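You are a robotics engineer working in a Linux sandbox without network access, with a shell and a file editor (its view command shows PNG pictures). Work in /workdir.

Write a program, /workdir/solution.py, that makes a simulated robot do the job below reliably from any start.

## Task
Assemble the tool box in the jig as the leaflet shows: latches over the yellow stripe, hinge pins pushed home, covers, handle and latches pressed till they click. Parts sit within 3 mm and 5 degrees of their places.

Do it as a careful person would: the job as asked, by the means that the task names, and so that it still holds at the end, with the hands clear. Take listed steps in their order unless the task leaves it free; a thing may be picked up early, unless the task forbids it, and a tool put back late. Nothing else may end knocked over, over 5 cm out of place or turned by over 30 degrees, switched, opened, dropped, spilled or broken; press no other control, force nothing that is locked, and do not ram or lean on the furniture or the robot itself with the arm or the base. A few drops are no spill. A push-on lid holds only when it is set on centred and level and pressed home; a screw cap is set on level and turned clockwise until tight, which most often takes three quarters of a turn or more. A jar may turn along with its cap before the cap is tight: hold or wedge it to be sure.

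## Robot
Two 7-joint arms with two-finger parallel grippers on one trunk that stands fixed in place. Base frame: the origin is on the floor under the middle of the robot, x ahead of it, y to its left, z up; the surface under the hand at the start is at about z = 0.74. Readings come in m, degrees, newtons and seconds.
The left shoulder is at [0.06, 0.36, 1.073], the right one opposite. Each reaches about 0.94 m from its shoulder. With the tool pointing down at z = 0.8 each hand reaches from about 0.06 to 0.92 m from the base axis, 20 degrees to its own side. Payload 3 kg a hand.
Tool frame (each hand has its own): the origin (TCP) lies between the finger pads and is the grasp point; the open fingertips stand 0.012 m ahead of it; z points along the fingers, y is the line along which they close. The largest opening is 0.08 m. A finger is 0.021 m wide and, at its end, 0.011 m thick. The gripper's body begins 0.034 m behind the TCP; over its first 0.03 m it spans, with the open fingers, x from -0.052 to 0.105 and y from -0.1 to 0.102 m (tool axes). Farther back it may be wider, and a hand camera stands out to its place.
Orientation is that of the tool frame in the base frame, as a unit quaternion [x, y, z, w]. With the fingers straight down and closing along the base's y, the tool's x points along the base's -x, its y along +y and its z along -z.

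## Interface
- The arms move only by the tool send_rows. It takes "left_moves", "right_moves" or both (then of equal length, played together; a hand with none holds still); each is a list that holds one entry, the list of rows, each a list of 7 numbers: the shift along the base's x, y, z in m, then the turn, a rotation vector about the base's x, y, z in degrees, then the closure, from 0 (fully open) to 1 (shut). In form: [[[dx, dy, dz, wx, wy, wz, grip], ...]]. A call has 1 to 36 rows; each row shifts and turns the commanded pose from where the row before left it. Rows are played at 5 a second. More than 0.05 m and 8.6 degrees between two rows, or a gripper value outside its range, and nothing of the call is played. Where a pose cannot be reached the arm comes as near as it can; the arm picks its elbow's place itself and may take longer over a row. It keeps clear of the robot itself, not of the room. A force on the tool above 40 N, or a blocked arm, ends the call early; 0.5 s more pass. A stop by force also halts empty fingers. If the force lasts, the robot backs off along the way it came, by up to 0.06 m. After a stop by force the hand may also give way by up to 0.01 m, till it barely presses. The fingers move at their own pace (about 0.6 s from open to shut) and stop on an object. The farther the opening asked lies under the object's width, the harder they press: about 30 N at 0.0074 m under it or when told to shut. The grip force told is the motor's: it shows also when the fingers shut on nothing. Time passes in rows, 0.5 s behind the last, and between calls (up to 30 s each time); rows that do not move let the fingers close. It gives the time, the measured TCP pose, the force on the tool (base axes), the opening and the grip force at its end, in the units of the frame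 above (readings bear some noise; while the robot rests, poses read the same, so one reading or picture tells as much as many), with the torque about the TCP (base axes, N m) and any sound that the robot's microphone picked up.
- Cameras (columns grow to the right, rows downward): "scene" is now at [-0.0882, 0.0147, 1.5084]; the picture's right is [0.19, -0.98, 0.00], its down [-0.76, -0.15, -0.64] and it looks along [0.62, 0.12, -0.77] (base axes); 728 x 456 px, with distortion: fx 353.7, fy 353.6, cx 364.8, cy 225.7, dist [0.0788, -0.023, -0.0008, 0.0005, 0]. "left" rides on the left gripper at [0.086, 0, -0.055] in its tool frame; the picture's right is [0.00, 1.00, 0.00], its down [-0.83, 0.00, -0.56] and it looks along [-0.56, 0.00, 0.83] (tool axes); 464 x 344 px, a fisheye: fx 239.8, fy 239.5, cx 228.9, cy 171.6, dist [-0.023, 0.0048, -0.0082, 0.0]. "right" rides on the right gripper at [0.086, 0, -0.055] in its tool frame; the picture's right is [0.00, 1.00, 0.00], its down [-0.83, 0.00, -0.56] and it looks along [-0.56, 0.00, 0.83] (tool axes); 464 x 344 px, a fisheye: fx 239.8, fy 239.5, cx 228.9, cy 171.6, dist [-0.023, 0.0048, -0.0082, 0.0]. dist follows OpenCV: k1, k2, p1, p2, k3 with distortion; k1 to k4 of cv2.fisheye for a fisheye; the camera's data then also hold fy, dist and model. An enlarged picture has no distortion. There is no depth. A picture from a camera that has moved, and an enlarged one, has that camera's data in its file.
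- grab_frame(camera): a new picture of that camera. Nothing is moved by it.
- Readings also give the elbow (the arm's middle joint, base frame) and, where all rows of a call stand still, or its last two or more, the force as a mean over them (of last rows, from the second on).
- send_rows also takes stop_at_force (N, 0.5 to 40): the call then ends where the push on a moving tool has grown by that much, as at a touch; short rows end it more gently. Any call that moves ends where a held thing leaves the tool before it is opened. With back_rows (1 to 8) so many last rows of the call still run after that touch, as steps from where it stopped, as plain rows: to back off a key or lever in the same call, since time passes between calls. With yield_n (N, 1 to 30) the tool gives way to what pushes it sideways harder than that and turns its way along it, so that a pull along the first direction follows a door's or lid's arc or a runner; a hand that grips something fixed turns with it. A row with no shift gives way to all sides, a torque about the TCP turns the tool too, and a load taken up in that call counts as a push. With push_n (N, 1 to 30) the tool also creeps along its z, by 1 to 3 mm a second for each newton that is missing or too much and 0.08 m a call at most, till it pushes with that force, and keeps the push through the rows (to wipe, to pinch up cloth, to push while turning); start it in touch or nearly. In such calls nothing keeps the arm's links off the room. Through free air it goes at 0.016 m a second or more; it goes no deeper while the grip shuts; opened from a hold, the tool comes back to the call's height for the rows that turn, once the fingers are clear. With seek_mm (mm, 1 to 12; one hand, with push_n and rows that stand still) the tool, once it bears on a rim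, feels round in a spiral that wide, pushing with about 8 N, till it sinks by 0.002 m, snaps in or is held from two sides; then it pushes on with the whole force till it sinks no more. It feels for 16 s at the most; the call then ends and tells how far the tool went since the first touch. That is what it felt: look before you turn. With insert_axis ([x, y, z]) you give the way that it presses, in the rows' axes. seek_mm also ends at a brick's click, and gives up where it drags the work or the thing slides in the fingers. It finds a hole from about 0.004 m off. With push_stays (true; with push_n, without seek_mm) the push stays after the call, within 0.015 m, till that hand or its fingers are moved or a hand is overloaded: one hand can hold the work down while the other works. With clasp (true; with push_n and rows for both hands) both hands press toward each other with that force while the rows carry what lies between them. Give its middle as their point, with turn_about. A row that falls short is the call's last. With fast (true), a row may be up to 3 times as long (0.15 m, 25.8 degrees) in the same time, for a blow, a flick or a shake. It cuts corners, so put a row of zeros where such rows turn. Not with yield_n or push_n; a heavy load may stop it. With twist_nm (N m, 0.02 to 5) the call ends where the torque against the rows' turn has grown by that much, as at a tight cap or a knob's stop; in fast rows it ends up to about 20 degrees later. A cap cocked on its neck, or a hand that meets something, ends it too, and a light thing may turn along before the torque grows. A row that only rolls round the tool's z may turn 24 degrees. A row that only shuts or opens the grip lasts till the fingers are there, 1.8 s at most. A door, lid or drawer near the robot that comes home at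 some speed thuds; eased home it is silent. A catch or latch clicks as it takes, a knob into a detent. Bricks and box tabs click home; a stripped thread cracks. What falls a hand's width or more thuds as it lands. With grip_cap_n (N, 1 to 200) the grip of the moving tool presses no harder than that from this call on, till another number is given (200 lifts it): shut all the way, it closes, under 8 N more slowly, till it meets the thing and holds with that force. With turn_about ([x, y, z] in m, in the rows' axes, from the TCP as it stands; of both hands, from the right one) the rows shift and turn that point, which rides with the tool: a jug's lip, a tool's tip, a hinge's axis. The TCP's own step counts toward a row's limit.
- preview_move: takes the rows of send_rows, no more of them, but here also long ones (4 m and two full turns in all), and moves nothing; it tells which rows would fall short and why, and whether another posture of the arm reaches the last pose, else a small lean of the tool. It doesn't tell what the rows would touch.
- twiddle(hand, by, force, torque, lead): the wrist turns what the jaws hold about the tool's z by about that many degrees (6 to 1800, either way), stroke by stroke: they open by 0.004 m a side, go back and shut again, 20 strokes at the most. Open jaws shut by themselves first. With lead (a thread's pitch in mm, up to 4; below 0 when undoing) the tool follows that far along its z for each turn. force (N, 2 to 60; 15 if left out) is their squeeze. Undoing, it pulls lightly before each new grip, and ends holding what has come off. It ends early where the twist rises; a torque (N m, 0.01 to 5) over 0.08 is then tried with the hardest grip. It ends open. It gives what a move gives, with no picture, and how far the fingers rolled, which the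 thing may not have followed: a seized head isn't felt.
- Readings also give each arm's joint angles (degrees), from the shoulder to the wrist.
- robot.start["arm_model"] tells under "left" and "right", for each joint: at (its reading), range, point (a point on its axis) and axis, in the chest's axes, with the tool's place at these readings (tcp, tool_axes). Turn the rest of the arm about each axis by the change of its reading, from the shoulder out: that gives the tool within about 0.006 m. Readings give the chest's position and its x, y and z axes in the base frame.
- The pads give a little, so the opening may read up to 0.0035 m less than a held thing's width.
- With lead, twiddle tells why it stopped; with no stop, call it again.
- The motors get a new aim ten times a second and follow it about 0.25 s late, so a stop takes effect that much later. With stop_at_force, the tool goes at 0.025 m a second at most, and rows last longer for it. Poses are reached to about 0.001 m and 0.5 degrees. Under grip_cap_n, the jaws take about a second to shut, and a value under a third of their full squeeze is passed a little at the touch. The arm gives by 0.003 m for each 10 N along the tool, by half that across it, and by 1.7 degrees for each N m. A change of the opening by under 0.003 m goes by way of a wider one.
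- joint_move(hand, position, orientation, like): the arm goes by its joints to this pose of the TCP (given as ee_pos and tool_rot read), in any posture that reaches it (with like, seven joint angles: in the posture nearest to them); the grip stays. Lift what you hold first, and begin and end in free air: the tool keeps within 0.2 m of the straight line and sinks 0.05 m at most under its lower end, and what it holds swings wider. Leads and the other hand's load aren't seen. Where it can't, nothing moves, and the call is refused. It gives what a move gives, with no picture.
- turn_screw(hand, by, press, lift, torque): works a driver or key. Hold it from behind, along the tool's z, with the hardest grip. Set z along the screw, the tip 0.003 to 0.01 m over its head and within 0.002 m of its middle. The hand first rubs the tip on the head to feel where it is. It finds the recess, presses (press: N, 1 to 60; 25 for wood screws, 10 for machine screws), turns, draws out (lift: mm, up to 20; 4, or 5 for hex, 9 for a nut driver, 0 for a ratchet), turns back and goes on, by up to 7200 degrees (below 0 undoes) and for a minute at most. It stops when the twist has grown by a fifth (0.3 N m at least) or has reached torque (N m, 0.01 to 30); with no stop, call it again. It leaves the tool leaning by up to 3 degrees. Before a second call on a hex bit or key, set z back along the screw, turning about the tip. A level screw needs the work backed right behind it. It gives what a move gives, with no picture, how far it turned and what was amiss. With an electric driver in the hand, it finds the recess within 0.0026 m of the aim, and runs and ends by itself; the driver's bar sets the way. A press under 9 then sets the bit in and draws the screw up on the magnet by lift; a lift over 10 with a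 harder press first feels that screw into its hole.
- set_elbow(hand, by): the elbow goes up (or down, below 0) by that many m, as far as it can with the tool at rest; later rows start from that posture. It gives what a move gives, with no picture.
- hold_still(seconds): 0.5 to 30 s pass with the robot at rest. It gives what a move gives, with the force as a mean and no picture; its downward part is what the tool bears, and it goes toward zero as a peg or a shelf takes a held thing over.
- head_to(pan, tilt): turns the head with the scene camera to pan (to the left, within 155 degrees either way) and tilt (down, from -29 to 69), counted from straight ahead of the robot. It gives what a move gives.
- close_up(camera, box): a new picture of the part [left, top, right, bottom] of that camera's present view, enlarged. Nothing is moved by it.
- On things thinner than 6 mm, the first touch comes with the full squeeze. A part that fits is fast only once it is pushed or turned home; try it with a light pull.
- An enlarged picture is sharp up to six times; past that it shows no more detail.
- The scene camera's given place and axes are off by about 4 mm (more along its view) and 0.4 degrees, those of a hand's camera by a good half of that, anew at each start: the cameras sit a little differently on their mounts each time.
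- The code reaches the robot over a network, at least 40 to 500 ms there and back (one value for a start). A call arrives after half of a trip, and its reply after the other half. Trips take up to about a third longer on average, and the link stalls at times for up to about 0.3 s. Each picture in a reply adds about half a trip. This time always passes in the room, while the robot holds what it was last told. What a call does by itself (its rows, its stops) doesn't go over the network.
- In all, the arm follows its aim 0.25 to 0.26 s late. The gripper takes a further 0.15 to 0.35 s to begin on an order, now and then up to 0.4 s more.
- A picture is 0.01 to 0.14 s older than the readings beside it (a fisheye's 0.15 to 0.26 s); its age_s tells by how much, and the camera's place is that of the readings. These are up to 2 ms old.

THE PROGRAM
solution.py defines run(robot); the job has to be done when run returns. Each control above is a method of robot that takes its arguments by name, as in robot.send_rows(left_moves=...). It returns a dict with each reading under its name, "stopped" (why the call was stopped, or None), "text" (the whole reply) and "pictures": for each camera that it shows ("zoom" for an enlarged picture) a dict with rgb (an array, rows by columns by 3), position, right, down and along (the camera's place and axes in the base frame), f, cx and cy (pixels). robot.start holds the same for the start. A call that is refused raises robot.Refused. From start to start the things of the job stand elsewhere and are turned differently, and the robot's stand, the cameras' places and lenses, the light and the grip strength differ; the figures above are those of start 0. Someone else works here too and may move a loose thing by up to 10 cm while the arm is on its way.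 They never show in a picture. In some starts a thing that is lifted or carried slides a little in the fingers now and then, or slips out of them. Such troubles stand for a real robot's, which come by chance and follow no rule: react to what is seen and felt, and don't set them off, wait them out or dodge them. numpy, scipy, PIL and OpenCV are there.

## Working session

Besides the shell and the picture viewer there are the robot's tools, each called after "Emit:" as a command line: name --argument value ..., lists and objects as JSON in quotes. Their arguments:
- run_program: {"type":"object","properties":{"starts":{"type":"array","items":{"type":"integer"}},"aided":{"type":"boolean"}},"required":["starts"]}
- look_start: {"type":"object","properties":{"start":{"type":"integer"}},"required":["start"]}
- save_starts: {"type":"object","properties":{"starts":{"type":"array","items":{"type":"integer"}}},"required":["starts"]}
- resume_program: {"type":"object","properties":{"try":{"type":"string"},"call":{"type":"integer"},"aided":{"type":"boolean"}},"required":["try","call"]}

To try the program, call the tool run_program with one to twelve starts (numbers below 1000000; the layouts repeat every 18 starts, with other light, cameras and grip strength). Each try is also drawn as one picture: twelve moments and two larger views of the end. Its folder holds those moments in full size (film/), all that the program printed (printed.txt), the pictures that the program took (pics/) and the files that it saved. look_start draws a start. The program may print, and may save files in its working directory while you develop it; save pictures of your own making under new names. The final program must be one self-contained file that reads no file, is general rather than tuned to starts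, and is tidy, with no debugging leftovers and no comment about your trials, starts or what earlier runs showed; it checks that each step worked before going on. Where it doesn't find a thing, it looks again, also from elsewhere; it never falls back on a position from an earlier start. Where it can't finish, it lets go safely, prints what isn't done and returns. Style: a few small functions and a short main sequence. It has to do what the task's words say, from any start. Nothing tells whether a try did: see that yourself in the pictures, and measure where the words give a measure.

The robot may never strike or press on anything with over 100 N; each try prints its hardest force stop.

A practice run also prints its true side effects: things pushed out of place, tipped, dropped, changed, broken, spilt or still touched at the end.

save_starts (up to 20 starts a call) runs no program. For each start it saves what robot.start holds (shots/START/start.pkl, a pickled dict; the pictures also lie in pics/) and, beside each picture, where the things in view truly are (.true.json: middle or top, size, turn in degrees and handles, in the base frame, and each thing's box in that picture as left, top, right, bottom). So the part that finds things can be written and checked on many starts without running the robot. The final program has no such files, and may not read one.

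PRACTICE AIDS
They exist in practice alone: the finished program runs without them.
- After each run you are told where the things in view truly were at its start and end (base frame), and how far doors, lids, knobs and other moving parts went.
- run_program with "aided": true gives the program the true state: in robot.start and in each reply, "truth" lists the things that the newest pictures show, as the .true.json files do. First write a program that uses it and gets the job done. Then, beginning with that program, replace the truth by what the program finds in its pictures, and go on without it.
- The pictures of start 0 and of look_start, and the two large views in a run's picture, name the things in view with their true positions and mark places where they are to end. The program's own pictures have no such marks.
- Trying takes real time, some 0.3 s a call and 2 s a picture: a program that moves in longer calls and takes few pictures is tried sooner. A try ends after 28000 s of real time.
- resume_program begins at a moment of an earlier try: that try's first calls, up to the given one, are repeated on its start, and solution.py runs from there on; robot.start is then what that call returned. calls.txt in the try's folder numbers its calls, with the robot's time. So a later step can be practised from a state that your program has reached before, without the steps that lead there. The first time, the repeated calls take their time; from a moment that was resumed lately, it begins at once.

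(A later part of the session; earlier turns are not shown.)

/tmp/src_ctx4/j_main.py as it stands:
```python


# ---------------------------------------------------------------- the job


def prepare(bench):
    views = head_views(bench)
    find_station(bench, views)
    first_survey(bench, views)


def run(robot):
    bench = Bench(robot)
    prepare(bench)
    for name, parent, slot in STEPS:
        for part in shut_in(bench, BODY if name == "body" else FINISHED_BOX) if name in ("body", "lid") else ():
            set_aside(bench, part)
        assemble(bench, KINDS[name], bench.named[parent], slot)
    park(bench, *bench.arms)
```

```bash
cd /workdir && cat src/f_kinds.py src/g_bench.py
```

```text
# ---------------------------------------------------------------- the parts, their grips and their places

UPRIGHT = np.eye(4)
ONE_WAY, TWO_WAYS = (UPRIGHT,), (UPRIGHT, turn(z=180))
TILTS, STEEP_TILTS = (0, -12, 12, -24, 24, -36, 36), (0, -16, 16, -32, 32, -46, 46)


class Grip:
    """The tool's pose in the part's frame, the part's width there, and a cost for how unsure the grip is."""

    def __init__(self, tool, width, cost):
        self.tool, self.width, self.cost = tool, width, cost


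def pinches(tips, across, way, width, cost=0.0, tilts=TILTS):
    """Grips that close across one axis and reach along the way as far as one of these tips."""
    found = []
    for tip, side, tilt in product(tips, SIDES, tilts):
        tool = shift(*(np.array(tip) - way * 10.5 * np.sin(np.radians(abs(tilt)))))
        tool[:3, :3] = np.c_[np.cross(side * across, way), side * across, way]
        found.append(Grip(tool @ turn(y=tilt) @ shift(z=-12), width, cost + (tilt / 25) ** 2))
    return found


def spare_grips(*faces):
    """Grips for a part that has fallen over or lies in a corner."""
    return [grip for face in faces for grip in pinches(*face, 8, STEEP_TILTS)]


def wall_grips(z):
    """Grips on the walls of the body or the lid; those near the middle keep it level best."""
    return [grip for s in SIDES for grip in (
        pinches([(0, s * 63.5, z)], Y, -Z, 2.5) + pinches([(x, s * 63.5, z) for x in both(25)], Y, -Z, 2.5, 2)
        + pinches([(s * 128.5, y, z) for y in (-30, 0, 30)], X, -Z, 2.5, 12))]


def edge_grips(corner, width, cost, tilts):
    """Grips from above or aslant from behind, with the fingers' foremost edge at this point."""
    return [Grip(shift(*corner) @ turn(y=-tilt) @ shift(-10.5, 0, 12) @ turn(z=spin) @ DOWN, width,
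                 cost + (tilt / 25) ** 2 + spin / 180) for tilt in tilts for spin in (0, 180)]


def four_ways(model):
    return [shift(*model.middle) @ half_turn @ shift(*-model.middle) for half_turn in (*TWO_WAYS, turn(x=180), turn(y=180))]


def presses(point):
    """Ways for the shut fingers to bear down on this point."""
    return [grip for across in (X, Y) for grip in pinches([point], across, -Z, 0, tilts=TILTS[:5])]


class Kind:
    """What is known of a kind of part.

    twins: the turns that leave it as it was; rests: the ways it may be laid on the table; way: the direction in which
    it goes in; lead: how far before its place it begins to enter; short: how far before its place the fingers let go;
    shy: how far in front of its place it comes down, to pass the hinge or the bar behind it; pushes: the ways in which
    the shut fingers push it home; paint: the piece of it that has its colour."""

    def __init__(self, name, model, grips, twins, lead, rests=ONE_WAY, way=-Z, short=0, shy=0, pushes=(), paint=None):
        self.name, self.model, self.all_grips, self.twins, self.rests = name, model, grips, twins, rests
        self.lead, self.way, self.short, self.shy, self.pushes = lead, way, short, shy, pushes
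        self.paint, self.clicks = paint or model, bool(pushes) and not short

    @cached_property
    def grips(self):
        """The grips in which nothing but the finger pads comes near the part."""
        return [grip for grip in self.all_grips
                if clearance(hand_model(round(grip.width + 6)), grip.tool, [(self.model, UPRIGHT)], 2) > 0.4]


CUP_GRIPS = pinches([(0, 0, 41)], X, -Z, 2.5, tilts=TILTS + (-46, 46)) + spare_grips(
    ([(18, 0, 22)], Y, -X, 57), ([(0, 0, 20)], Y, Z, 57), ([(0, 10, 20)], X, -Y, 72.5))
COVER_GRIPS = pinches([(0, 0, 9.5)], X, -Z, 11.6) + spare_grips(
    ([(0, 0, 9), (0, 40, 9)], X, Z, 59), ([(0, 45, 1.5)], X, -Z, 59), ([(0, 50, 3.9)], Z, -Y, 7.8), ([(17, 42, 3.9)], Z, -X, 7.8))
HOLDER_GRIPS = pinches([(0, 0, 5)], X, -Z, 22) + spare_grips(
    ([(0, 34, 3)], X, -Z, 22), ([(0, 0, 7), (0, 34, 7), (0, -34, 7)], Z, -X, 14), ([(0, 30, 7)], X, -Y, 22))
DIVIDER_GRIPS = pinches([(0, 0, 39)], X, -Z, 3) + spare_grips(
    ([(0, y, 41) for y in both(25)], X, -Z, 3), ([(0, 45, 28)], X, -Y, 3),
    ([(x, y, 28) for x in (-0.7, -7) for y in (0, 38)], Z, -X, 56))
PIN_GRIPS = edge_grips((-1.5, 0, -6), 11, 0, (12, 24, 36)) + edge_grips((-2.5, 0, -4), 11, 6, (0,)) + edge_grips((0, 0, -4), 11, 8, (-15, -30))
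HANDLE_GRIPS = pinches([(0, 0, 32)], Y, -Z, 21.2) + pinches([(0, 0, 38)], Y, -Z, 21.2, 2) + spare_grips(
    ([(44, 0, 33)], Y, -Z, 22), ([(45, -6, 15), (-45, -6, 15)], X, -Y, 20), ([(45, 0, 18)], Y, Z, 22), ([(36, 0, 20)], Y, -X, 22))
LATCH_GRIPS = pinches([(0, 1.85, -11)], Y, -Z, 3.7) + pinches([(0, 1.2, -29)], X, -Y, 40) + spare_grips(
    ([(0, 1.2, -46)], X, -Y, 40), ([(0, 9, -35)], X, Y, 40), ([(0, 1.85, -47)], Y, Z, 3.7), ([(0, 5, -23.3)], Z, -Y, 12.7),
    *(([(s * 5, 1.85, -47)], Y, -s * X, 3.7) for s in SIDES))
DRAGS = edge_grips((0, 0, 0), 0, 0, (10, 27, 44))

KINDS = {kind.name: kind for kind in (
    Kind("body", BODY, wall_grips(48), ONE_WAY, 22),
    Kind("lid", LID, wall_grips(13) + pinches([(s * 72.3, t * 30, 13) for s, t in CORNERS], X, -Z, 2.6, 5), ONE_WAY, 24, shy=2),
    *(Kind(colour + " cup", CUPS[colour], CUP_GRIPS, TWO_WAYS, 68) for colour in CUPS),
    Kind("cover", COVER, COVER_GRIPS, TWO_WAYS, 10, pushes=presses((0, 0, 21))),
    Kind("holder", HOLDER, HOLDER_GRIPS, four_ways(HOLDER), 28, short=7, pushes=presses((0, 0, 14))),
    Kind("divider", DIVIDER, DIVIDER_GRIPS, four_ways(DIVIDER), 68, rests=()),
    Kind("pin", PIN, PIN_GRIPS, [turn(x=roll) for roll in range(0, 360, 10)], 43, rests=(turn(y=4.8),), way=X, short=6,
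         pushes=edge_grips((-12, 0, -1), 0, 0, (0, 12, 24, 36)), paint=PIN_HEAD),
    Kind("handle", HANDLE, HANDLE_GRIPS, TWO_WAYS, 16, pushes=presses((0, 0, 50))),
    Kind("latch", LATCH, LATCH_GRIPS, ONE_WAY, 45, rests=(turn(x=90),), shy=1.5, pushes=presses((0, 1.85, 0))))}

LID_SEAT = shift(z=64.3)
# The leaflet's steps: the kind of part, what it goes into, and its pose there.
STEPS = [("body", "jig", UPRIGHT),
         *(("divider", "body", shift(s * 43, 0, 4)) for s in SIDES),
         *((("yellow" if s < 0 else "red") + " cup", "body", shift(s * 87, -t * 31, 4)) for s, t in CORNERS),
         ("lid", "body", LID_SEAT),
         *(("pin", "body", shift(s * 125, 74.6, 80.4) @ turn(z=90 + s * 90)) for s in SIDES),
         *(("holder", "lid", shift(s * 100.8, 0, 9.3)) for s in SIDES),
         *(("cover", "lid", shift(s * 100.6, 0, 27)) for s in SIDES),
         ("handle", "lid", shift(z=10.3)),
         *(("latch", "lid", shift(s * 75.25, -79.7, 46.7)) for s in SIDES)]


# ---------------------------------------------------------------- the bench: what lies where, and moving over it


class Thing:
    """A part (with its kind) or a fixture (without). A part is loose until it sits in the box, lost until it is seen."""

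    def __init__(self, model, pose, kind=None):
        self.model, self.pose, self.kind, self.loose, self.lost = model, pose, kind, kind is not None, False
        self.times_moved = self.times_pushed = 0

    @property
    def corners(self):
        return place_of(self.pose, self.model.corners)

    @property
    def middle(self):
        return place_of(self.pose, self.model.middle)


class Bench:
    def __init__(self, robot):
        self.robot, self.things, self.named = robot, [], {}
        self.arms = [Arm(robot, "left"), Arm(robot, "right")]
        self.head, self.head_fix = robot.start["pictures"]["scene"], np.eye(4)
        self.extent = self.handled = self.place = None

    def add(self, model, pose, kind=None):
        self.things.append(Thing(model, pose, kind))
        return self.things[-1]

    def around(self, *left_out):
        """Models and poses of all things but these, the lost ones and those in the hands."""
        left_out += tuple(arm.load for arm in self.arms)
        return [(thing.model, thing.pose) for thing in self.things if thing not in left_out and not thing.lost]

    def other(self, arm):
        return self.arms[1 - self.arms.index(arm)]

    def of_kind(self, kind):
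        return [thing for thing in self.things if thing.kind is kind]

    def loose(self):
        return [thing for thing in self.things if thing.loose and not thing.lost]

    def floor(self):
        """The height above which a hand and its load pass over all parts."""
        return max([TABLE_Z + 105] + [thing.corners[:, 2].max() + 20 for thing in self.things if thing.kind and not thing.lost
                                      and thing not in [arm.load for arm in self.arms]])

    def square(self, pose=UPRIGHT):
        """A pose on the table at that place, square to the jig."""
        return shift(*pose[:2, 3], TABLE_Z) @ turn(z=yaw_of(self.named["jig"].pose))

    def on_table(self, point):
        x, y, _ = place_of(inv(self.named["jig"].pose), point)
        return abs(x) < 650 and -310 < y < 290

    def within_spread(self, point):
        """Whether the point lies among the places at which the things were first found."""
        at = place_of(inv(self.named["jig"].pose), point)[:2]
        return (self.extent[0] < at).all() and (at < self.extent[1]).all()


def cheapest(options, default=None):
    return min(options, key=lambda option: option[0], default=default)


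def shapes(arm, tool):
    """The models and poses of a hand and its load, were the tool there."""
    hand = [(hand_model(round(max(arm.asked, arm.opening))), tool)]
    return hand + ([(arm.load.model, tool @ arm.hold)] if arm.load else [])


def lowest(placed):
    return min(place_of(pose, model.corners)[:, 2].min() for model, pose in placed)


def raised(arm, tool, floor):
    return shift(z=max(0, floor - lowest(shapes(arm, tool)))) @ tool


def way_to(bench, arm, goal):
    """Poses between which the arm can swing: up, across and to above the goal, over all parts and clear of the leaflet."""
    def room(tools):
        return min(min(lowest(shapes(arm, tool)) - floor + 30, *(clearance(*shape, leaflet, 25) for shape in shapes(arm, tool)))
                   for tool in tools)
    leaflet = [(model, pose) for model, pose in bench.around() if model is LEAFLET]
    floor = bench.floor()
    start, end = raised(arm, arm.aim, floor), raised(arm, goal, floor)
    arc, enough, routes = arm.arc(start, end), room([start, end]) - 3, []
    middle = arc[len(arc) // 2]
    if np.linalg.norm((middle - (start + end) / 2)[:3, 3]) < 150 and room(arc) > enough:
        return [start, end]
    for back, up in ((0, 25), (50, 50), (100, 80), (160, 110), (220, 160)):
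        via = shift(-back, 0, up) @ middle
        routes.append((min(enough, room(arm.arc(start, via) + arm.arc(via, end))), [start, via, end]))
    return max(routes, key=lambda route: route[0])[1]


def travel(bench, arm, goal):
    """Takes a hand and its load to the goal."""
    far, angle = apart(arm.aim, goal)
    start, *stops = way_to(bench, arm, goal) if far > 25 or angle > 8 else [arm.aim]
    if not ((not stops or arm.go(start)) and all(arm.swing(stop) for stop in stops) and arm.go(goal, rest=2)):
        raise Trouble("the %s hand did not get where it was going" % arm.name)


def park(bench, *arms):
    for arm in arms:
        if apart(arm.tool, arm.home)[0] > 30:
            travel(bench, arm, arm.home)


def viewpoint(bench, arm, point, spin, distance):
    """A tool pose from which the hand's camera looks at the point, and a cost for it."""
    heading, poses = np.arctan2(*(point - arm.shoulder)[1::-1]), []
    for lean in range(-10, 50, 5):
        tool = tool_pose((0, 0, 0), np.degrees(heading) + spin, lean * np.array([np.sin(heading), -np.cos(heading)]))
        poses.append(shift(*point - place_of(tool @ arm.mount, (0, -0.2 * distance, distance))) @ tool)
    poses = np.array([raised(arm, tool, bench.floor()) for tool in poses])
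    costs = arm.strain(poses) + np.abs(np.arange(len(poses)) - 2) * 0.3
    for k in np.argsort(costs):
        if clearance(hand_model(80), poses[k], bench.around(), 20) >= 20:
            eye = place_of(poses[k], arm.mount[:3, 3])
            hidden = any(model.crossed(*place_of(inv(pose), [[point + 10 * Z], [eye]]))[0] for model, pose in bench.around())
            return costs[k] + 8 * hidden, poses[k]
    return np.inf, None


def study(bench, point, radius, distance):
    """Views of what lies round a point, from up to three sides, by the hand that gets there best."""
    options = []
    for arm in bench.arms:
        poses = [viewpoint(bench, arm, point, spin, distance) for spin in range(-120, 121, 30)]
        options += [(sum(min(cost, 40) for cost, _ in poses[k:k + 5:2]), arm, poses[k:k + 5:2]) for k in range(5)]
    _, arm, poses = cheapest(options)
    park(bench, bench.other(arm))
    views, arm.asked = [], 80
    for cost, tool in poses[::1 if apart(arm.tool, poses[0][1]) < apart(arm.tool, poses[-1][1]) else -1]:
        if cost < np.inf:
            travel(bench, arm, tool)
            views.append(arm.look(point + radius * np.vstack([np.eye(3), -np.eye(3)])))
    return views


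def head_views(bench):
    """With the arms out of the way: a view of all that is within reach, and three closer ones."""
    park(bench, *bench.arms)
    views = []
    for xs, ys in (((300, 1080), both(720)), ((300, 1050), (150, 720)), ((300, 900), both(300)), ((300, 1050), (-720, -150))):
        box = box_round(bench.head, camera_pose(bench.head), list(product(xs, ys, (TABLE_Z, TABLE_Z + 60))), 100)
        picture = bench.robot.close_up(camera="scene", box=box)["pictures"]["zoom"]
        views.append(View(picture, bench.head_fix @ camera_pose(picture)))
    return views


def calibrate(bench):
    """Fits the hand cameras' mounts and the jig's pose to views of the jig from several sides."""
    jig, shots = bench.named["jig"], []
    for arm in bench.arms:
        for spin, x, distance in ((-70, 0, 270), (0, -110, 190), (0, 110, 190), (70, 0, 270)):
            cost, tool = viewpoint(bench, arm, place_of(jig.pose, (x, -20, 0)), spin - 30 * arm.side, distance)
            if cost < np.inf:
                travel(bench, arm, tool)
                view = arm.look(jig.corners)
                found = fit(JIG, jig.pose, [view], (4, 4, 3, 0.5, 0.5, 1), bench.around(jig))
                shots.append((bench.arms.index(arm), Edges(view, JIG, found.pose, bench.around(jig) + hand_in(view), 2), found))
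        park(bench, arm)
    shots = [(k, edges, found.pose, *edges.trust(2.0)) for k, edges, found in shots if found.outline > 0.3]
    spread = np.array([3, 3, 3, 0.4, 0.4, 0.4, 0.005] * 2 + [10, 10, 0.2, 0.03, 0.03, 1])

    def misfit(values):
        errors = [values / spread]
        for k, edges, pose, offsets, weights in shots:
            view, own = edges.view, values[7 * k:7 * k + 7]
            seen = view.pose @ inv(view.pose @ nudge(own[:6])) @ jig.pose @ nudge(values[14:]) @ inv(pose)
            pixels = view.centre + (view.pixels(place_of(seen, edges.points)) - view.centre) * (1 + own[6])
            errors.append((np.sum((pixels - edges.pixels) * edges.normals, 1) - offsets) * np.sqrt(weights))
        return np.concatenate(errors)

    values = least_squares(misfit, np.zeros(20), x_scale=spread, loss="soft_l1").x
    for arm, own in zip(bench.arms, values[:14].reshape(2, 7)):
        arm.mount, arm.zoom = arm.mount @ nudge(own[:6]), arm.zoom * (1 + own[6])
    for thing in bench.things[:3]:
        thing.pose = thing.pose @ nudge(values[14:] * (1, 1, 0, 0, 0, 1))


def find_station(bench, views):
    """Finds the jig and the leaflet, and brings all three cameras to agree on the jig."""
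    pose = find_jig(views[0])
    if pose is None:
        raise Trouble("the jig is not in sight")
    pose = refit(JIG, pose, views, []).pose
    seen = fit(JIG, pose, [sharpest(views, JIG, pose)], (4, 4, 8, 0.02, 0.02, 1)).pose
    pose = shift(*pose[:2, 3], TABLE_Z + 12) @ turn(z=yaw_of(pose))
    jig, _, _ = (bench.add(model, pose) for model in (JIG, PLATE, STRIPE))
    bench.named["jig"] = jig
    behind = Evidence(views[0], LEAFLET, []).guesses([bench.square()], 4, lambda at: 0 < place_of(inv(pose), at)[1] < 500)
    for _, guess in behind[:1]:
        bench.add(LEAFLET, fit(LEAFLET, guess, views[:1], (15, 15, 1, 0.3, 0.3, 4)).pose)
    calibrate(bench)
    bench.head_fix = jig.pose @ inv(seen)
    for view in views:
        view.pose = bench.head_fix @ view.pose


def find_pin_block(bench, views):
    """The dark block from which two red heads stand out, and the pins in it."""
    guesses = Evidence(views[0], PIN_BLOCK, bench.around()).guesses([bench.square()], 8, bench.on_table)
    fits = [refit(PIN_HEADS, pose, views, bench.around(), 4) for _, pose in guesses]
    redness = [Evidence(views[2], PIN_HEADS, bench.around()).slide(found.pose, 2)[0] + found.outline for found in fits]
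    if fits and max(redness) > 0.5:
        stand = bench.add(PIN_BLOCK, bench.square(fits[np.argmax(redness)].pose))
        for s in SIDES:
            bench.add(PIN, stand.pose @ shift(s * 22, -19, 25.8) @ turn(z=90), KINDS["pin"])


def find_rail(bench, views):
    """The grey rail, which stands in a row with the other stands."""
    for row in [pose for model, pose in bench.around() if model is PIN_BLOCK]:
        moves = np.array(list(product(range(-330, 331, 3), range(-50, 51), [0]))) @ row[:3, :3].T
        pose = scan(RAIL, row, views[2], bench.around(), moves)
        bench.add(RAIL, bench.square(refit(RAIL, pose, views, bench.around(), 2).pose))


def find_parts(bench, kind, views):
    """Adds the parts of this kind to the bench; those that the views don't show count as lost."""
    rests = resting(kind.model, kind.rests, 360 // min(2, len(kind.twins)))
    if kind.model is DIVIDER:
        rests += [shift(z=4) @ bench.square()]
    if kind.model is LATCH:
        rests += [shift(z=66.4) @ bench.square() @ twin for twin in TWO_WAYS]
    for _ in range(sum(name == kind.name for name, _, _ in STEPS) - len(bench.of_kind(kind))):
        pose = find(kind.model, rests, views, bench.around(), bench.on_table)
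        bench.add(kind.model, bench.square(bench.named["jig"].pose) if pose is None else pose, kind).lost = pose is None


def first_survey(bench, views):
    """Finds the parts and their stands, the large ones first."""
    for name in ("body", "lid", "yellow cup", "red cup", "cover", "holder", "divider", "handle"):
        find_parts(bench, KINDS[name], views)
    dividers = [thing.pose for thing in bench.loose() if thing.model is DIVIDER]
    if len(dividers) == 2:
        bench.add(RACK, bench.square(np.mean(dividers, 0)))
    find_pin_block(bench, views)
    find_rail(bench, views)
    find_parts(bench, KINDS["latch"], views)
    spread = place_of(inv(bench.named["jig"].pose), np.vstack([thing.corners for thing in bench.things]))[:, :2]
    bench.extent = np.array([spread.min(0), np.minimum(spread.max(0), (np.inf, 200))])


def places_to_look(bench, part, views):
    """Where the head sees the part's colour, where the part was, and then all over the table; the nearest first."""
    spots = Evidence(views[0], part.kind.paint, bench.around()).spots(3, TABLE_Z + 15, bench.on_table)
    grid = place_of(bench.named["jig"].pose, list(product(range(-480, 481, 240), (-160, 90), [0])))
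    points = [(np.linalg.norm((point - part.middle)[:2]) + extra, np.r_[point[:2], TABLE_Z + 20])
              for some, extra in ((spots, -130), ([part.middle], 0), (grid, 300)) for point in some]
    tried = []
    for _, point in sorted(points, key=lambda pair: pair[0]):
        if all(np.linalg.norm(point - other) > 100 for other in tried):
            tried.append(point)
            yield point


def refit_stands(bench):
    """Corrects the places of the rail and the pins' block from closer by."""
    stands = [thing for thing in bench.things if thing.model in (RAIL, PIN_BLOCK)]
    views = study(bench, np.mean([stand.middle for stand in stands], 0), 150, 300) if stands else []
    for stand in stands:
        found = fit(stand.model, stand.pose, views, (5, 3, 0.1, 0.05, 0.05, 0.5), bench.around(stand))
        if found.outline > SEEN:
            stand.pose = found.pose


def search(bench, part, views):
    """Looks for a lost part with the hands' cameras."""
    kind, expected = part.kind, [part.pose] + [bench.place] * (bench.place is not None)
    for around in places_to_look(bench, part, views):
        wide = study(bench, around, 130 + part.model.radius / 2, 300)
        for point in gatherings(kind.paint, wide, bench.around(), around, 180) if len(wide) > 1 else ():
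            close = study(bench, point, part.model.radius + 25, 190 + part.model.radius / 2)
            pose = examine(kind, close, bench.around(), point, expected) if close else None
            if pose is not None:
                part.pose, part.lost = pose, False
                return


def new_survey(bench, views):
    """Finds the parts that are lost, and those that the head no longer sees where they were."""
    for part in bench.loose():
        part.lost = Evidence(views[0], part.kind.paint, bench.around(part)).slide(part.pose, 6)[0] < -0.3
    for part in bench.things:
        if part.lost:
            search(bench, part, views)
```

```bash
cd /workdir && cat src/h_plan.py
```

```text
# ---------------------------------------------------------------- choosing arms, grips and ways

Hold = namedtuple("Hold", "cost arm grip pose")
Route = namedtuple("Route", "cost pick put meeting stopover", defaults=[None, False])
NO_ROUTE = Route(np.inf, None, None)
HAND_OVER_COST, DETOUR_COST, HOPELESS = 4.0, 9.0, 30.0


def upward(tool):
    """The steepest way up along which the fingers slide off what lies between them."""
    return unit(Z - tool[:3, 1] * tool[2, 1])


def crowding(grip, pose, others, sweep):
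    """A cost for how near the open hand comes to the table and to other things: on its way, there and along the sweep."""
    hand, tool = hand_model(round(grip.width + 6 * (grip.width > 0))), pose @ grip.tool
    if lowest([(hand, tool)]) < TABLE_Z + 0.6:
        return np.inf
    moves, gap = [0 * Z] + [sweep / 2, sweep] * bool(sweep.any()), 8
    for move in moves + [12 * upward(tool), 24 * upward(tool)] * bool(abs(tool[2, 1]) > 0.05):
        gap = clearance(hand, shift(*move) @ tool, others, gap)
        if gap < 0.4:
            return np.inf
    return (8 - gap) ** 2 / 12


def holds(bench, grips, poses, others=None, sweep=np.zeros(3)):
    """For each arm and grip, the cheapest hold on a part at one of these poses."""
    best, tools = {}, np.array(poses)[:, None] @ np.array([grip.tool for grip in grips])
    pairs = np.argwhere(tools[..., 2, 2] < -0.6)
    tools = tools[tuple(pairs.T)]
    costs = np.array([arm.strain(tools) for arm in bench.arms]) + (1 + tools[:, 2, 2]) * 4
    for (p, g), own in zip(pairs, costs.T):
        crowd = 0 if others is None or own.min() == np.inf else crowding(grips[g], poses[p], others, sweep)
        for arm, cost in zip(bench.arms, own + crowd + grips[g].cost / 2):
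            if cost < best.get((arm, grips[g]), (HOPELESS,))[0]:
                best[arm, grips[g]] = Hold(cost, arm, grips[g], poses[p])
    return best


def way_out(bench, part):
    """The pull that frees a part before it can be lifted."""
    stands = [(model, pose) for model, pose in bench.around() if model in (PIN_BLOCK, BODY)]
    stuck = part.model is PIN and clearance(PIN, part.pose, stands) < -3
    return -43 * part.pose[:3, 0] * stuck


def picks(bench, part, others):
    return holds(bench, part.kind.grips, [part.pose @ twin for twin in part.kind.twins], others, way_out(bench, part))


def puts(bench, part, place):
    """Holds with which the part can be let go at its place."""
    kind, back = part.kind, shift(*-part.kind.short * part.kind.way)
    return holds(bench, kind.grips, [place @ back @ twin for twin in kind.twins], bench.around(part))


@lru_cache(maxsize=None)
def go_together(given, taken):
    """Whether two hands can hold a part in these grips at once."""
    return given.tool[:3, 2] @ taken.tool[:3, 2] < 0.2 and clearance(
        hand_model(round(given.width + 10)), given.tool, [(hand_model(round(taken.width + 14)), taken.tool)]) > 7


@lru_cache(maxsize=None)
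def meeting_place(bench, giver, given, taken):
    """The cost and the part's pose for passing it from hand to hand, over the table in front of the jig."""
    jig = bench.named["jig"].pose
    across = Rotation.align_vectors([-giver.side * Y], [given.tool[:3, 2] - taken.tool[:3, 2]])[0].as_rotvec(degrees=True)
    level = turn(*across) @ shift(*-given.tool[:3, 3])
    rolled = [turn(x=tilt) @ turn(y=roll) @ level for tilt in (-15, 0, 15) for roll in range(0, 360, 15)]
    rolled = [pose for pose in rolled if max((pose @ grip.tool)[2, 2] for grip in (given, taken)) < 0.05]
    spots = np.array([shift(jig[0, 3] - 175, y, TABLE_Z + z) @ turn(z=yaw)
                      for y, z, yaw in product((-60, 0, 60), (190, 250), range(-60, 61, 20))])
    poses = (spots[:, None] @ np.array(rolled)).reshape(-1, 4, 4)
    costs = giver.strain(poses @ given.tool) + bench.other(giver).strain(poses @ taken.tool) + (poses[:, 2, 3] - TABLE_Z - 190) / 50
    tall = [(FINISHED_BOX, jig)] + [(model, pose) for model, pose in bench.around() if model is LEAFLET]
    for k in np.argsort(costs)[:200]:
        hands = [(hand_model(80), poses[k] @ grip.tool @ shift(z=back)) for grip in (given, taken) for back in (0, -130)]
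        if lowest(hands) > TABLE_Z + 80 and all(clearance(*hand, tall, 30) >= 30 for hand in hands):
            return costs[k], poses[k]
    return np.inf, None


def direct_route(starts, ends):
    return cheapest([Route(pick.cost + ends[key].cost, pick, ends[key]) for key, pick in starts.items() if key in ends], NO_ROUTE)


def best_route(bench, starts, ends):
    """The cheapest way from one of these starts to one of these ends: straight, or through the other hand."""
    best = direct_route(starts, ends)
    passes = [(pick.cost + put.cost + HAND_OVER_COST, pick, put) for pick, put in product(starts.values(), ends.values())
              if pick.arm is not put.arm]
    for cost, pick, put in sorted(passes, key=lambda option: option[0]):
        if cost < best.cost - 1 and go_together(pick.grip, put.grip):
            strain, meeting = meeting_place(bench, pick.arm, pick.grip, put.grip)
            best = cheapest([best, Route(cost + strain, pick, put, meeting)])
    return best


def footprint(model, pose, corner, cell):
    return cv2.convexHull(np.int32(np.rint((place_of(pose, model.corners)[:, :2] - corner) / cell)))


def free_spots(bench, part, rest, cell=5):
    """Costs and poses for laying the part down within the spread of the other things, away from the box."""
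    jig, (low, high) = bench.named["jig"].pose, bench.extent + [[-15], [15]]
    free = np.zeros(np.int32((high - low) / cell)[::-1], np.uint8)
    free[1:-1, 1:-1] = 1
    for model, pose in bench.around(part) + [(FINISHED_BOX, jig @ shift(30 * s, 30 * t)) for s, t in CORNERS]:
        cv2.fillConvexPoly(free, footprint(model, inv(jig) @ pose, low, cell), 0)
    room = cell * cv2.distanceTransform(free, cv2.DIST_L2, 5)
    spots, reach = [], int(part.model.radius / cell) + 1
    for pose in resting(part.model, [rest], height=TABLE_Z - jig[2, 3])[::3]:
        pose = shift(*-place_of(pose, part.model.middle)[:2]) @ pose
        shape = cv2.fillConvexPoly(np.zeros((2 * reach + 1,) * 2, np.uint8), footprint(part.model, pose, -reach * cell, cell), 1)
        spare = cv2.erode(room, shape)
        costs = np.where(spare > 14, (45 - spare).clip(0) / 8, np.inf) + np.abs(low[0] + cell * np.arange(spare.shape[1])) / 400
        for _ in range(10):
            cost, _, at, _ = cv2.minMaxLoc(costs)
            if cost < 99:
                spots.append((cost, jig @ shift(*low + cell * np.array(at)) @ pose))
                cv2.circle(costs, at, 70 // cell, 99, -1)
    return spots


def stopover(bench, part, starts, ends, rests, most=np.inf):
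    """The cheapest route that lays the part down on a free spot, from where it can go on to one of the ends."""
    def by(cost, pose, others):
        there = holds(bench, part.kind.grips, [pose @ twin for twin in part.kind.twins], others)
        first = direct_route(starts, there)
        onward = min(most, best_route(bench, there, ends).cost) if first.cost < np.inf else 0
        return first._replace(cost=DETOUR_COST + cost + first.cost + onward, stopover=True)
    rough = [(by(*spot, None).cost, spot) for rest in rests if starts for spot in free_spots(bench, part, rest)]
    others, best = bench.around(part) + [(FINISHED_BOX, bench.named["jig"].pose)], NO_ROUTE
    for cost, spot in sorted(rough, key=lambda pair: pair[0])[:30]:
        if cost + 1 < best.cost:
            best = cheapest([best, by(*spot, others)])
    return best


def plan(bench, parts, place):
    """The part that is best brought to the place, and its route."""
    ends = puts(bench, parts[0], place)
    starts = {part: picks(bench, part, bench.around(part)) for part in parts}
    routes = [(best_route(bench, starts[part], ends), part) for part in parts]
    if min(route.cost for route, _ in routes) > DETOUR_COST + 6:
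        routes += [(stopover(bench, part, starts[part], ends, part.kind.rests), part) for part in parts]
    return min(routes, key=lambda pair: pair[0].cost + np.linalg.norm(pair[1].middle - place[:3, 3]) / 300)


def plan_aside(bench, part):
    """A route that takes the part out of the way, if it may be to where it is handy later."""
    kind, starts = part.kind, picks(bench, part, bench.around(part))
    _, parent, slot = [step for step in STEPS if step[0] == kind.name][bench.of_kind(kind).index(part)]
    place = bench.named["jig"].pose @ (LID_SEAT if parent == "lid" else UPRIGHT) @ slot
    ends = holds(bench, kind.grips, [place @ twin for twin in kind.twins])
    route = stopover(bench, part, starts, ends, kind.rests, DETOUR_COST)
    return route if route.pick else stopover(bench, part, starts, ends, [part.pose], DETOUR_COST), part


def plan_release(bench, arm):
    """A hold with which the arm can lay its load on a free spot, if need be on whatever side is lowest."""
    part = arm.load
    starts = {(arm, arm.gripped): Hold(0, arm, arm.gripped, None)}
    route = stopover(bench, part, starts, {}, part.kind.rests, 0)
    return (route if route.pick else stopover(bench, part, starts, {}, [DOWN @ arm.hold], 0)).put


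def in_the_way(bench, parts):
    """A loose part that keeps the hands from one of these parts."""
    for part, other in product(parts, bench.loose()):
        near = np.linalg.norm(other.middle - part.middle) < 150 + other.model.radius
        if other is not part and near and other.times_moved < 3 and len(picks(bench, part, bench.around(part, other))) > len(picks(bench, part, bench.around(part))):
            if picks(bench, other, bench.around(other)):
                return other
    return None


def plan_drag(bench, part):
    """A hold with which shut fingers bear on the part, and a move that draws it into the open without tipping it."""
    others, corners, model = bench.around(part), part.corners, part.model
    top = corners[corners[:, 2] > corners[:, 2].max() - 1.5].mean(0)
    longest, tight, options = part.pose[:3, np.argmax(model.half)], clearance(model, part.pose, others, 1) - 0.5, []
    for yaw, far in product(range(0, 360, 30), (35, 70)) if tight > -6 else ():
        way = turn(z=yaw)[:3, :3] @ unit(longest * (1, 1, 0))
        steady = (np.abs(way @ part.pose[:3, :3]) / model.half).max() * (top[2] - TABLE_Z) < 1.4
        poses = [shift(*k * far * way) @ part.pose for k in np.linspace(0.2, 1, 5)]
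        if steady and bench.within_spread(top + far * way) and all(clearance(model, pose, others, 1) > tight for pose in poses):
            options.append((-len(picks(bench, Thing(model, poses[-1], part.kind), others)), far * way))
    for _, move in sorted(options, key=lambda option: option[0]):
        hold = cheapest(holds(bench, DRAGS, [shift(*top) @ turn(z=yaw) for yaw in range(0, 360, 30)], others, move).values())
        if hold:
            return hold, move
    return None


def shut_in(bench, model):
    """The loose parts that this model, standing in the jig, would cover or put out of reach."""
    def cost(part, others):
        return cheapest(picks(bench, part, others).values(), NO_ROUTE).cost
    box = [(model, bench.named["jig"].pose)]
    stands = [(thing.model, thing.pose) for thing in bench.things if thing.kind is None]
    gaps = {part: clearance(part.model, part.pose, box, 130) for part in bench.loose() if part.model not in (BODY, LID, DIVIDER, PIN)}
    return [part for part, gap in gaps.items()
            if gap < 6 or (gap < 130 and part.times_moved < 3 and cost(part, stands + box) > cost(part, stands) + 9)]
```

```bash
cd /workdir && cat src/i_work.py src/j_main.py
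```

```text
# ---------------------------------------------------------------- taking, passing and fitting parts

# How far from its place a part may seem to be when it is home.
SEATED = 2.5
# Where a part is tried, across its way, when it does not go in.
TRIALS = [(0, 0)] * 2 + [s * far * turn(z=angle)[:2, 0] for far, step in ((1.4, 60), (2.8, 30))
                         for angle in range(0, 180, step) for s in SIDES]


def inspect(bench, arm, part):
    """Fits a loose part, and the parts right beside it, in a picture from the hand above it."""
    def fit_within(thing, far):
        frame = upright_frame(thing.model, thing.pose)
        return fit(thing.model, thing.pose, [view], (far, far, 0.3, 0.2, 0.2, far + 1), bench.around(thing), frame)

    under = arm.tool[:3, 3] + upward(arm.tool) * (part.middle[2] - arm.tool[2, 3]) / upward(arm.tool)[2]
    view = arm.look(np.vstack([part.corners, under + 40 * np.array([X, -X, Y, -Y])]))
    beside = [other for other in bench.loose()
              if other is not part and clearance(other.model, other.pose, [(part.model, part.pose)], 35) < 35]
    for thing in (*beside, part):
        found = fit_within(thing, 3)
        if thing is part and found.outline < SEEN + 0.15:
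            found = better(found, fit_within(part, 9), 0.2)
        if found.outline > SEEN:
            thing.pose = found.pose
    if found.outline <= SEEN:
        raise Trouble("the %s is not where it was" % part.kind.name)


def over(part, tool, room):
    """The tool drawn back until its fingertips stand that far above the part."""
    rise = max(TABLE_Z + 47, part.corners[:, 2].max()) + room - place_of(tool, 12 * Z)[2]
    return shift(*upward(tool) * rise / upward(tool)[2]) @ tool


def opening_for(hold, others):
    """The opening that leaves the fingers most room, toward the part and toward its neighbours."""
    def room(spare):
        return min(spare / 2, clearance(hand_model(round(hold.grip.width + spare)), hold.pose @ hold.grip.tool, others) + 1)
    return min(80, hold.grip.width + max((12, 9, 6), key=room))


def close_on(arm, part, grip):
    """Shuts the fingers, which centres the part between them."""
    error = six_of(inv(arm.tool) @ part.pose @ grip.tool) * (1, 0, 1, 0, 1, 0)
    arm.grip(0)
    if arm.opening < 1 or abs(arm.opening + 0.5 - grip.width) > 3:
        arm.grip(grip.width + 10)
        raise Trouble("the fingers did not close on the %s" % part.kind.name)
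    arm.load, arm.gripped, arm.hold = part, grip, nudge(error) @ inv(grip.tool)


def work_loose(bench, arm):
    """Draws the part in the hand lengthwise off the fixture that it is caught on, with a steady, moderate pull."""
    part, start = arm.load, arm.tool
    points = np.vstack([place_of(inv(part.pose) @ thing.pose, thing.model.points) for thing in bench.things
                        if thing.kind is None and thing.model not in (PLATE, STRIPE)])
    gaps, longest = part.model.gaps(points).min(1), np.argmax(part.model.half)
    way = unit(part.pose[:3, longest] * (1, 1, 0)) * np.sign((part.model.middle - points[np.argmin(gaps)])[longest])
    for _ in range(50 if gaps.min() < 2 and part.model is not BODY else 0):
        arm.go(shift(*(28 * way + arm.force) / 5) @ arm.aim, step=2, rest=12)
        if (arm.tool - start)[:3, 3] @ way > 20:
            return arm.go(shift(z=12) @ arm.tool, step=4, stop_at_force=20)
    arm.go(arm.tool)
    return False


def pick(bench, part, hold):
    """Takes the part that lies under the hand, and lifts it."""
    arm, tool, pull = hold.arm, hold.pose @ hold.grip.tool, way_out(bench, part)
    arm.asked = opening_for(hold, bench.around(part))
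    arm.settle(over(part, tool, 8), 1.5)
    arm.go(tool, step=5, stop_at_force=6)
    if (arm.tool - tool)[:3, 3] @ upward(tool) > 3:
        raise Trouble("the fingers met something beside the %s" % part.kind.name)
    part.pose, part.times_pushed = hold.pose, 0
    close_on(arm, part, hold.grip)
    freed = shift(*pull) @ arm.aim
    if not arm.go(freed, shift(z=12) @ freed, step=4, stop_at_force=20) and not work_loose(bench, arm):
        let_go(arm)
        raise Trouble("the %s did not come up" % part.kind.name)


def check_load(bench, arm, *also, again=False):
    """Fits the part between the fingers, where it may have slid or swung; the view also shows these points.

    When it is checked again after a touch, the earlier fit stands unless the view plainly speaks against it."""
    def fit_from(swing, spread):
        return fit(part.model, arm.tool @ turn(y=swing) @ arm.hold, [view], spread, bench.around(), arm.tool)

    part = arm.load
    view = arm.look(np.vstack([place_of(arm.tool @ arm.hold, part.model.corners), *also]))
    found = fit_from(0, (1.5, 0.4, 1.5, 1.5, 2, 0.7))
    for swing in (0, 15, -15, 30, -30) if again or found.outline < SEEN + 0.15 else ():
        found = better(found, fit_from(swing, (5, 0.4, 5, 2, 7, 1)), 0.1)
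    if again:
        found = better(fit_from(0, np.zeros(6)), found, 0.15)
    if found.outline < SEEN:
        raise Trouble("the %s is not between the fingers as it was" % part.kind.name)
    arm.hold = inv(arm.tool) @ found.pose
    return view


def let_go(arm, away=None, spare=7):
    """Opens the fingers a little and draws the hand away."""
    part, arm.load = arm.load, None
    part.pose = arm.tool @ arm.hold
    arm.grip(arm.gripped.width + spare)
    arm.go(shift(*15 * (upward(arm.tool) if away is None else away)) @ arm.aim, step=6)


def set_down(bench, hold):
    """Lays the part in the hand on the table."""
    arm, part = hold.arm, hold.arm.load
    travel(bench, arm, raised(arm, hold.pose @ inv(arm.hold), TABLE_Z + 30))
    with suppress(Trouble):
        check_load(bench, arm)
    arm.go(shift(z=-2) @ hold.pose @ inv(arm.hold), step=4, stop_at_force=4)
    let_go(arm)
    part.pose = hold.pose


def hand_over(bench, route):
    """Passes the part to the other hand."""
    giver, taker, grip, part = route.pick.arm, route.put.arm, route.put.grip, route.pick.arm.load
    travel(bench, giver, route.meeting @ inv(giver.hold))
    check_load(bench, giver)
    part.pose, taker.asked = giver.tool @ giver.hold, min(80, grip.width + 12)
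    travel(bench, taker, part.pose @ grip.tool @ shift(z=-130))
    try:
        taker.go(part.pose @ grip.tool @ shift(z=-40), step=25, rest=2)
        giver.grip(0)
        check_load(bench, giver)
        part.pose = giver.tool @ giver.hold
        found = fit(part.model, part.pose, [taker.look(part.corners)], (1, 1, 1, 0.7, 0.7, 0.7), [(hand_as_seen(round(giver.opening)), giver.tool)])
        part.pose = found.pose if found.outline > SEEN else part.pose
        taker.settle(part.pose @ grip.tool @ shift(z=-25))
        if not taker.go(part.pose @ grip.tool, step=5, stop_at_force=5):
            raise Trouble("the hands met in passing the %s" % part.kind.name)
        close_on(taker, part, grip)
        let_go(giver, -giver.tool[:3, 2], 11)
    finally:
        empty = giver if taker.load else taker
        empty.go(empty.aim @ shift(z=-110), step=20)
    park(bench, giver)


def refit_parent(bench, arm, parent, view):
    """Moves the estimate of the body or the lid some way toward what the view shows; the jig leaves it little play."""
    found = fit(parent.model, parent.pose, [view], (0.5, 0.5, 0.1, 0.05, 0.05, 0.2), bench.around(parent) + shapes(arm, arm.tool)[1:])
    if parent.kind and found.outline > SEEN:
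        parent.pose = parent.pose @ nudge(0.3 * six_of(inv(parent.pose) @ found.pose))


def insert(bench, hold, parent, slot):
    """Lines the part in the hand up with its place and slides it in; where it meets an edge, it is tried a little aside."""
    arm, part, kind = hold.arm, hold.arm.load, hold.arm.load.kind
    twin, entry = nearest_twin(kind, parent.pose @ slot, hold.pose), max(4, kind.lead - 8)
    stages = [before for before in (13, 10, 10, kind.short or -3) if before < entry]

    def tool_at(before, trial=(0, 0)):
        aside = trial[0] * np.cross(kind.way, Y) + (trial[1] - kind.shy * (before > 12)) * Y
        return parent.pose @ slot @ shift(*aside - before * kind.way) @ twin @ inv(arm.hold)

    travel(bench, arm, shift(z=25 if kind.way[2] == 0 else 0) @ tool_at(kind.lead + 12))
    for count, trial in enumerate(TRIALS):
        arm.go(tool_at(kind.lead + 8), step=8, rest=2, stop_at_force=10)
        view = check_load(bench, arm, place_of(parent.pose @ slot, part.model.corners), again=count > 0)
        refit_parent(bench, arm, parent, view)
        arm.settle(tool_at(kind.lead + 3, trial))
        if arm.go(tool_at(entry, trial), step=1, stop_at_force=6):
            arm.go(*(tool_at(before, trial) for before in stages), step=2.5, stop_at_force=10)
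        entered = has_entered(kind, arm.tool @ arm.hold, parent.pose @ slot, max(3.5, kind.lead / 5))
        if entered and kind.clicks and not arm.clicked:
            arm.go(tool_at(-8, trial), step=2, stop_at_force=22)
        if arm.clicked or entered and (count > 7 or not kind.clicks):
            let_go(arm)
            if arm.clicked or not kind.pushes:
                part.pose = parent.pose @ slot @ twin
            return
    arm.go(tool_at(kind.lead + 8), step=8)
    raise Trouble("the %s does not go in" % kind.name)


def nearest_twin(kind, place, pose):
    return min(kind.twins, key=lambda twin: apart(place @ twin, pose)[1])


def sits(kind, pose, place, short):
    """Whether a part at this pose is in line with its place, and no more than so far short of it."""
    off = pose @ inv(nearest_twin(kind, place, pose))
    move = place_of(inv(place) @ off, kind.model.middle) - kind.model.middle
    left, slack = move @ -kind.way, min(short, 5)
    return -6 < left < short and np.linalg.norm(move + left * kind.way) < slack + 0.5 and apart(off, place)[1] < 2 * slack


def has_entered(kind, pose, place, short=SEATED):
    """Whether a part at this pose is in its place, or so far in that it can be pushed home."""
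    return sits(kind, pose, place, (kind.lead + kind.short) / 2 if kind.pushes else short)


def push_home(bench, part, place, force):
    """Presses the part in with shut fingers."""
    kind, back = part.kind, -place[:3, :3] @ part.kind.way
    options = holds(bench, kind.pushes, [place @ twin for twin in kind.twins], bench.around(part)).values()
    if not options:
        raise Trouble("the fingers cannot get at the %s" % kind.name)
    hold = min(options, key=lambda hold: hold.cost + sum(apart(hold.arm.tool, hold.pose @ hold.grip.tool)) / 20)
    arm, tool, twin = hold.arm, hold.pose @ hold.grip.tool, nearest_twin(kind, place, part.pose)
    before = shift(*((part.pose - place @ twin)[:3, 3] @ back + 6) * back) @ tool
    park(bench, bench.other(arm))
    arm.go(shift(z=max(0, 12 + before[2, 3] - arm.aim[2, 3])) @ arm.aim)
    arm.asked = 0
    travel(bench, arm, shift(z=12) @ before)
    arm.grip(0)
    arm.settle(before)
    arm.go(shift(*-0.6 * force * back) @ tool, step=3, stop_at_force=force)
    part.pose = shift(*max(0, (arm.tool - tool)[:3, 3] @ back) * back) @ place @ twin
    arm.go(shift(*(6 + max(0, (tool - arm.aim)[:3, 3] @ back)) * back) @ arm.aim, step=6)


def verify(bench, part, place):
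    """Looks whether the part sits in its place, if need be from several sides."""
    def fit_to(views):
        return fit(part.model, part.pose, views, (1.5, 1.5, 1.5, 1, 1, 1), bench.around(part))

    arm = min(bench.arms, key=lambda arm: np.linalg.norm(arm.tool[:3, 3] - part.middle))
    arm.go(shift(z=45) @ arm.aim, rest=2)
    found, clicked = fit_to([arm.look(part.corners)]), any(arm.clicked for arm in bench.arms)
    if not clicked and (found.outline < SEEN or not sits(part.kind, found.pose, place, SEATED)):
        found = fit_to(study(bench, part.middle, part.model.radius + 25, 190 + part.model.radius / 2))
        if found.outline < SEEN or not sits(part.kind, found.pose, place, SEATED):
            raise Trouble("the %s does not sit in its place" % part.kind.name)
    seat = place @ nearest_twin(part.kind, place, part.pose)
    part.pose = seat @ nudge(six_of(inv(seat) @ found.pose) * (0.3, 0.3, 0, 0, 0, 0.3) * (found.outline > SEEN))


def finish(bench, part, place):
    """Presses a part home that has entered its place, till it clicks if it should, and checks it."""
    kind, bench.handled = part.kind, part
    part.times_pushed += 1
    for force in ((25, 35) if kind.clicks else (20,)) if kind.pushes else ():
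        if not any(arm.clicked for arm in bench.arms):
            push_home(bench, part, place, force)
    if kind.clicks and not any(arm.clicked for arm in bench.arms):
        raise Trouble("the %s has not clicked" % kind.name)
    verify(bench, part, place)
    part.loose, bench.handled, bench.named[kind.name] = False, None, part
    for arm in bench.arms:
        arm.clicked = False


def take(bench, choose):
    """Plans, looks at the chosen part from close by, plans anew if it lies otherwise, and takes it."""
    seen = None
    for _ in range(4):
        route, part = choose()
        if route.cost == np.inf:
            return route
        arm, tool, bench.handled = route.pick.arm, route.pick.pose @ route.pick.grip.tool, part
        if seen is part and max(apart(arm.tool, over(part, tool, 25))) < 15:
            break
        park(bench, bench.other(arm))
        arm.asked = opening_for(route.pick, bench.around(part))
        travel(bench, arm, over(part, tool, 25))
        inspect(bench, arm, part)
        seen = part
    pick(bench, part, route.pick)
    return route


def drag(bench, part, hold, move):
    """Bears lightly on the part with shut fingers, draws it over the table and finds it anew."""
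    arm, tool, bench.handled = hold.arm, hold.pose @ hold.grip.tool, part
    park(bench, bench.other(arm))
    arm.asked = 0
    travel(bench, arm, shift(z=15) @ tool)
    if not arm.go(shift(z=-5) @ tool, step=3, stop_at_force=3):
        arm.go(arm.aim, rest=5, push_n=8)
        arm.go(shift(*move) @ arm.aim, step=4, push_n=8)
    arm.aim = arm.tool
    arm.go(shift(z=30) @ arm.aim)
    part.pose, part.lost = shift(*0.8 * move) @ part.pose, True
    search(bench, part, head_views(bench))


def make_room(bench, parts):
    """For parts that the fingers cannot get at: takes a neighbour away, or draws one of them into the open."""
    other = in_the_way(bench, parts)
    if other:
        other.times_moved += 1
        return set_aside(bench, other)
    for part in parts:
        way = plan_drag(bench, part)
        if way:
            return drag(bench, part, *way)
    bench.handled = parts[0]
    raise Trouble("the %s cannot be gripped" % parts[0].kind.name)


def set_aside(bench, part):
    route = take(bench, lambda: plan_aside(bench, part))
    if route.cost == np.inf:
        make_room(bench, [part])
    else:
        set_down(bench, route.put)


def bring(bench, parts, parent, slot):
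    """Takes one of these parts a stage on: into its place, or to where it can be gripped better."""
    route = take(bench, lambda: plan(bench, parts, parent.pose @ slot))
    if route.cost == np.inf:
        make_room(bench, parts)
    elif route.stopover:
        set_down(bench, route.put)
    else:
        if route.meeting is not None:
            hand_over(bench, route)
        insert(bench, route.put, parent, slot)


def assemble(bench, name, parent, slot):
    """Does one step of the leaflet."""
    kind, parent, box = KINDS[name], bench.named[parent], [(FINISHED_BOX, bench.named["jig"].pose)]
    for _ in range(12):
        place = bench.place = parent.pose @ slot
        parts = [part for part in bench.loose() if part.kind is kind]
        if not parts:
            raise Trouble("the %s is not to be seen" % name)
        for part in parts:
            if has_entered(kind, part.pose, place) and (part.times_pushed < 2 or not picks(bench, part, bench.around(part))):
                return finish(bench, part, place)
        blocking = shut_in(bench, BODY if name == "body" else FINISHED_BOX) if name in ("body", "lid") else ()
        if blocking:
            blocking[0].times_moved += 1
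            set_aside(bench, blocking[0])
        else:
            bring(bench, [part for part in parts if clearance(part.model, part.pose, box) < 2] or parts, parent, slot)
    raise Trouble("the %s could not be brought to its place" % name)


# ---------------------------------------------------------------- the job

TRIES = 9


def prepare(bench):
    """Finds the jig and all parts; those that lie on or against a stand are looked at from close by."""
    views = head_views(bench)
    for pan, tilt in ((0, 45), (25, 45), (-25, 45)):
        if find_jig(views[0]) is None:
            bench.robot.head_to(pan=pan, tilt=tilt)
            bench.head = bench.robot.grab_frame(camera="scene")["pictures"]["scene"]
            views = head_views(bench)
    find_station(bench, views)
    first_survey(bench, views)
    refit_stands(bench)
    stands = [(thing.model, thing.pose) for thing in bench.things if thing.kind is None]
    for part in bench.loose():
        part.lost = part.model is LATCH and clearance(LATCH, part.pose, stands, 30) < 25
        if part.lost:
            search(bench, part, views)
    new_survey(bench, views)


def empty_hands(bench):
    """Draws the empty hands away, and lays down what the others hold."""
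    for arm in sorted(bench.arms, key=lambda arm: arm.load is not None):
        if arm.load:
            hold = plan_release(bench, arm)
            if hold is None:
                raise Trouble("there is no room for the %s" % arm.load.kind.name)
            set_down(bench, hold)
        arm.go(shift(*20 * upward(arm.tool)) @ arm.aim, step=8)
        park(bench, arm)


def persist(bench, step):
    """Does a step; after any trouble it frees the hands, finds the parts anew and tries again."""
    for attempt in range(TRIES):
        try:
            if attempt:
                empty_hands(bench)
                if bench.handled:
                    bench.handled.lost, bench.handled = True, None
                new_survey(bench, head_views(bench))
            return assemble(bench, *step)
        except Trouble:
            if attempt == TRIES - 1:
                raise
            for arm in bench.arms:
                arm.misses.append(arm.aim)
            meeting_place.cache_clear()


def run(robot):
    bench, steps = Bench(robot), list(STEPS)
    try:
        prepare(bench)
        while steps:
            persist(bench, steps[0])
            steps.pop(0)
    except Trouble as trouble:
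        print("Stopped because %s. Not done: %s." % (trouble, ", ".join(step[0] for step in steps)))
    with suppress(Trouble):
        empty_hands(bench)
```

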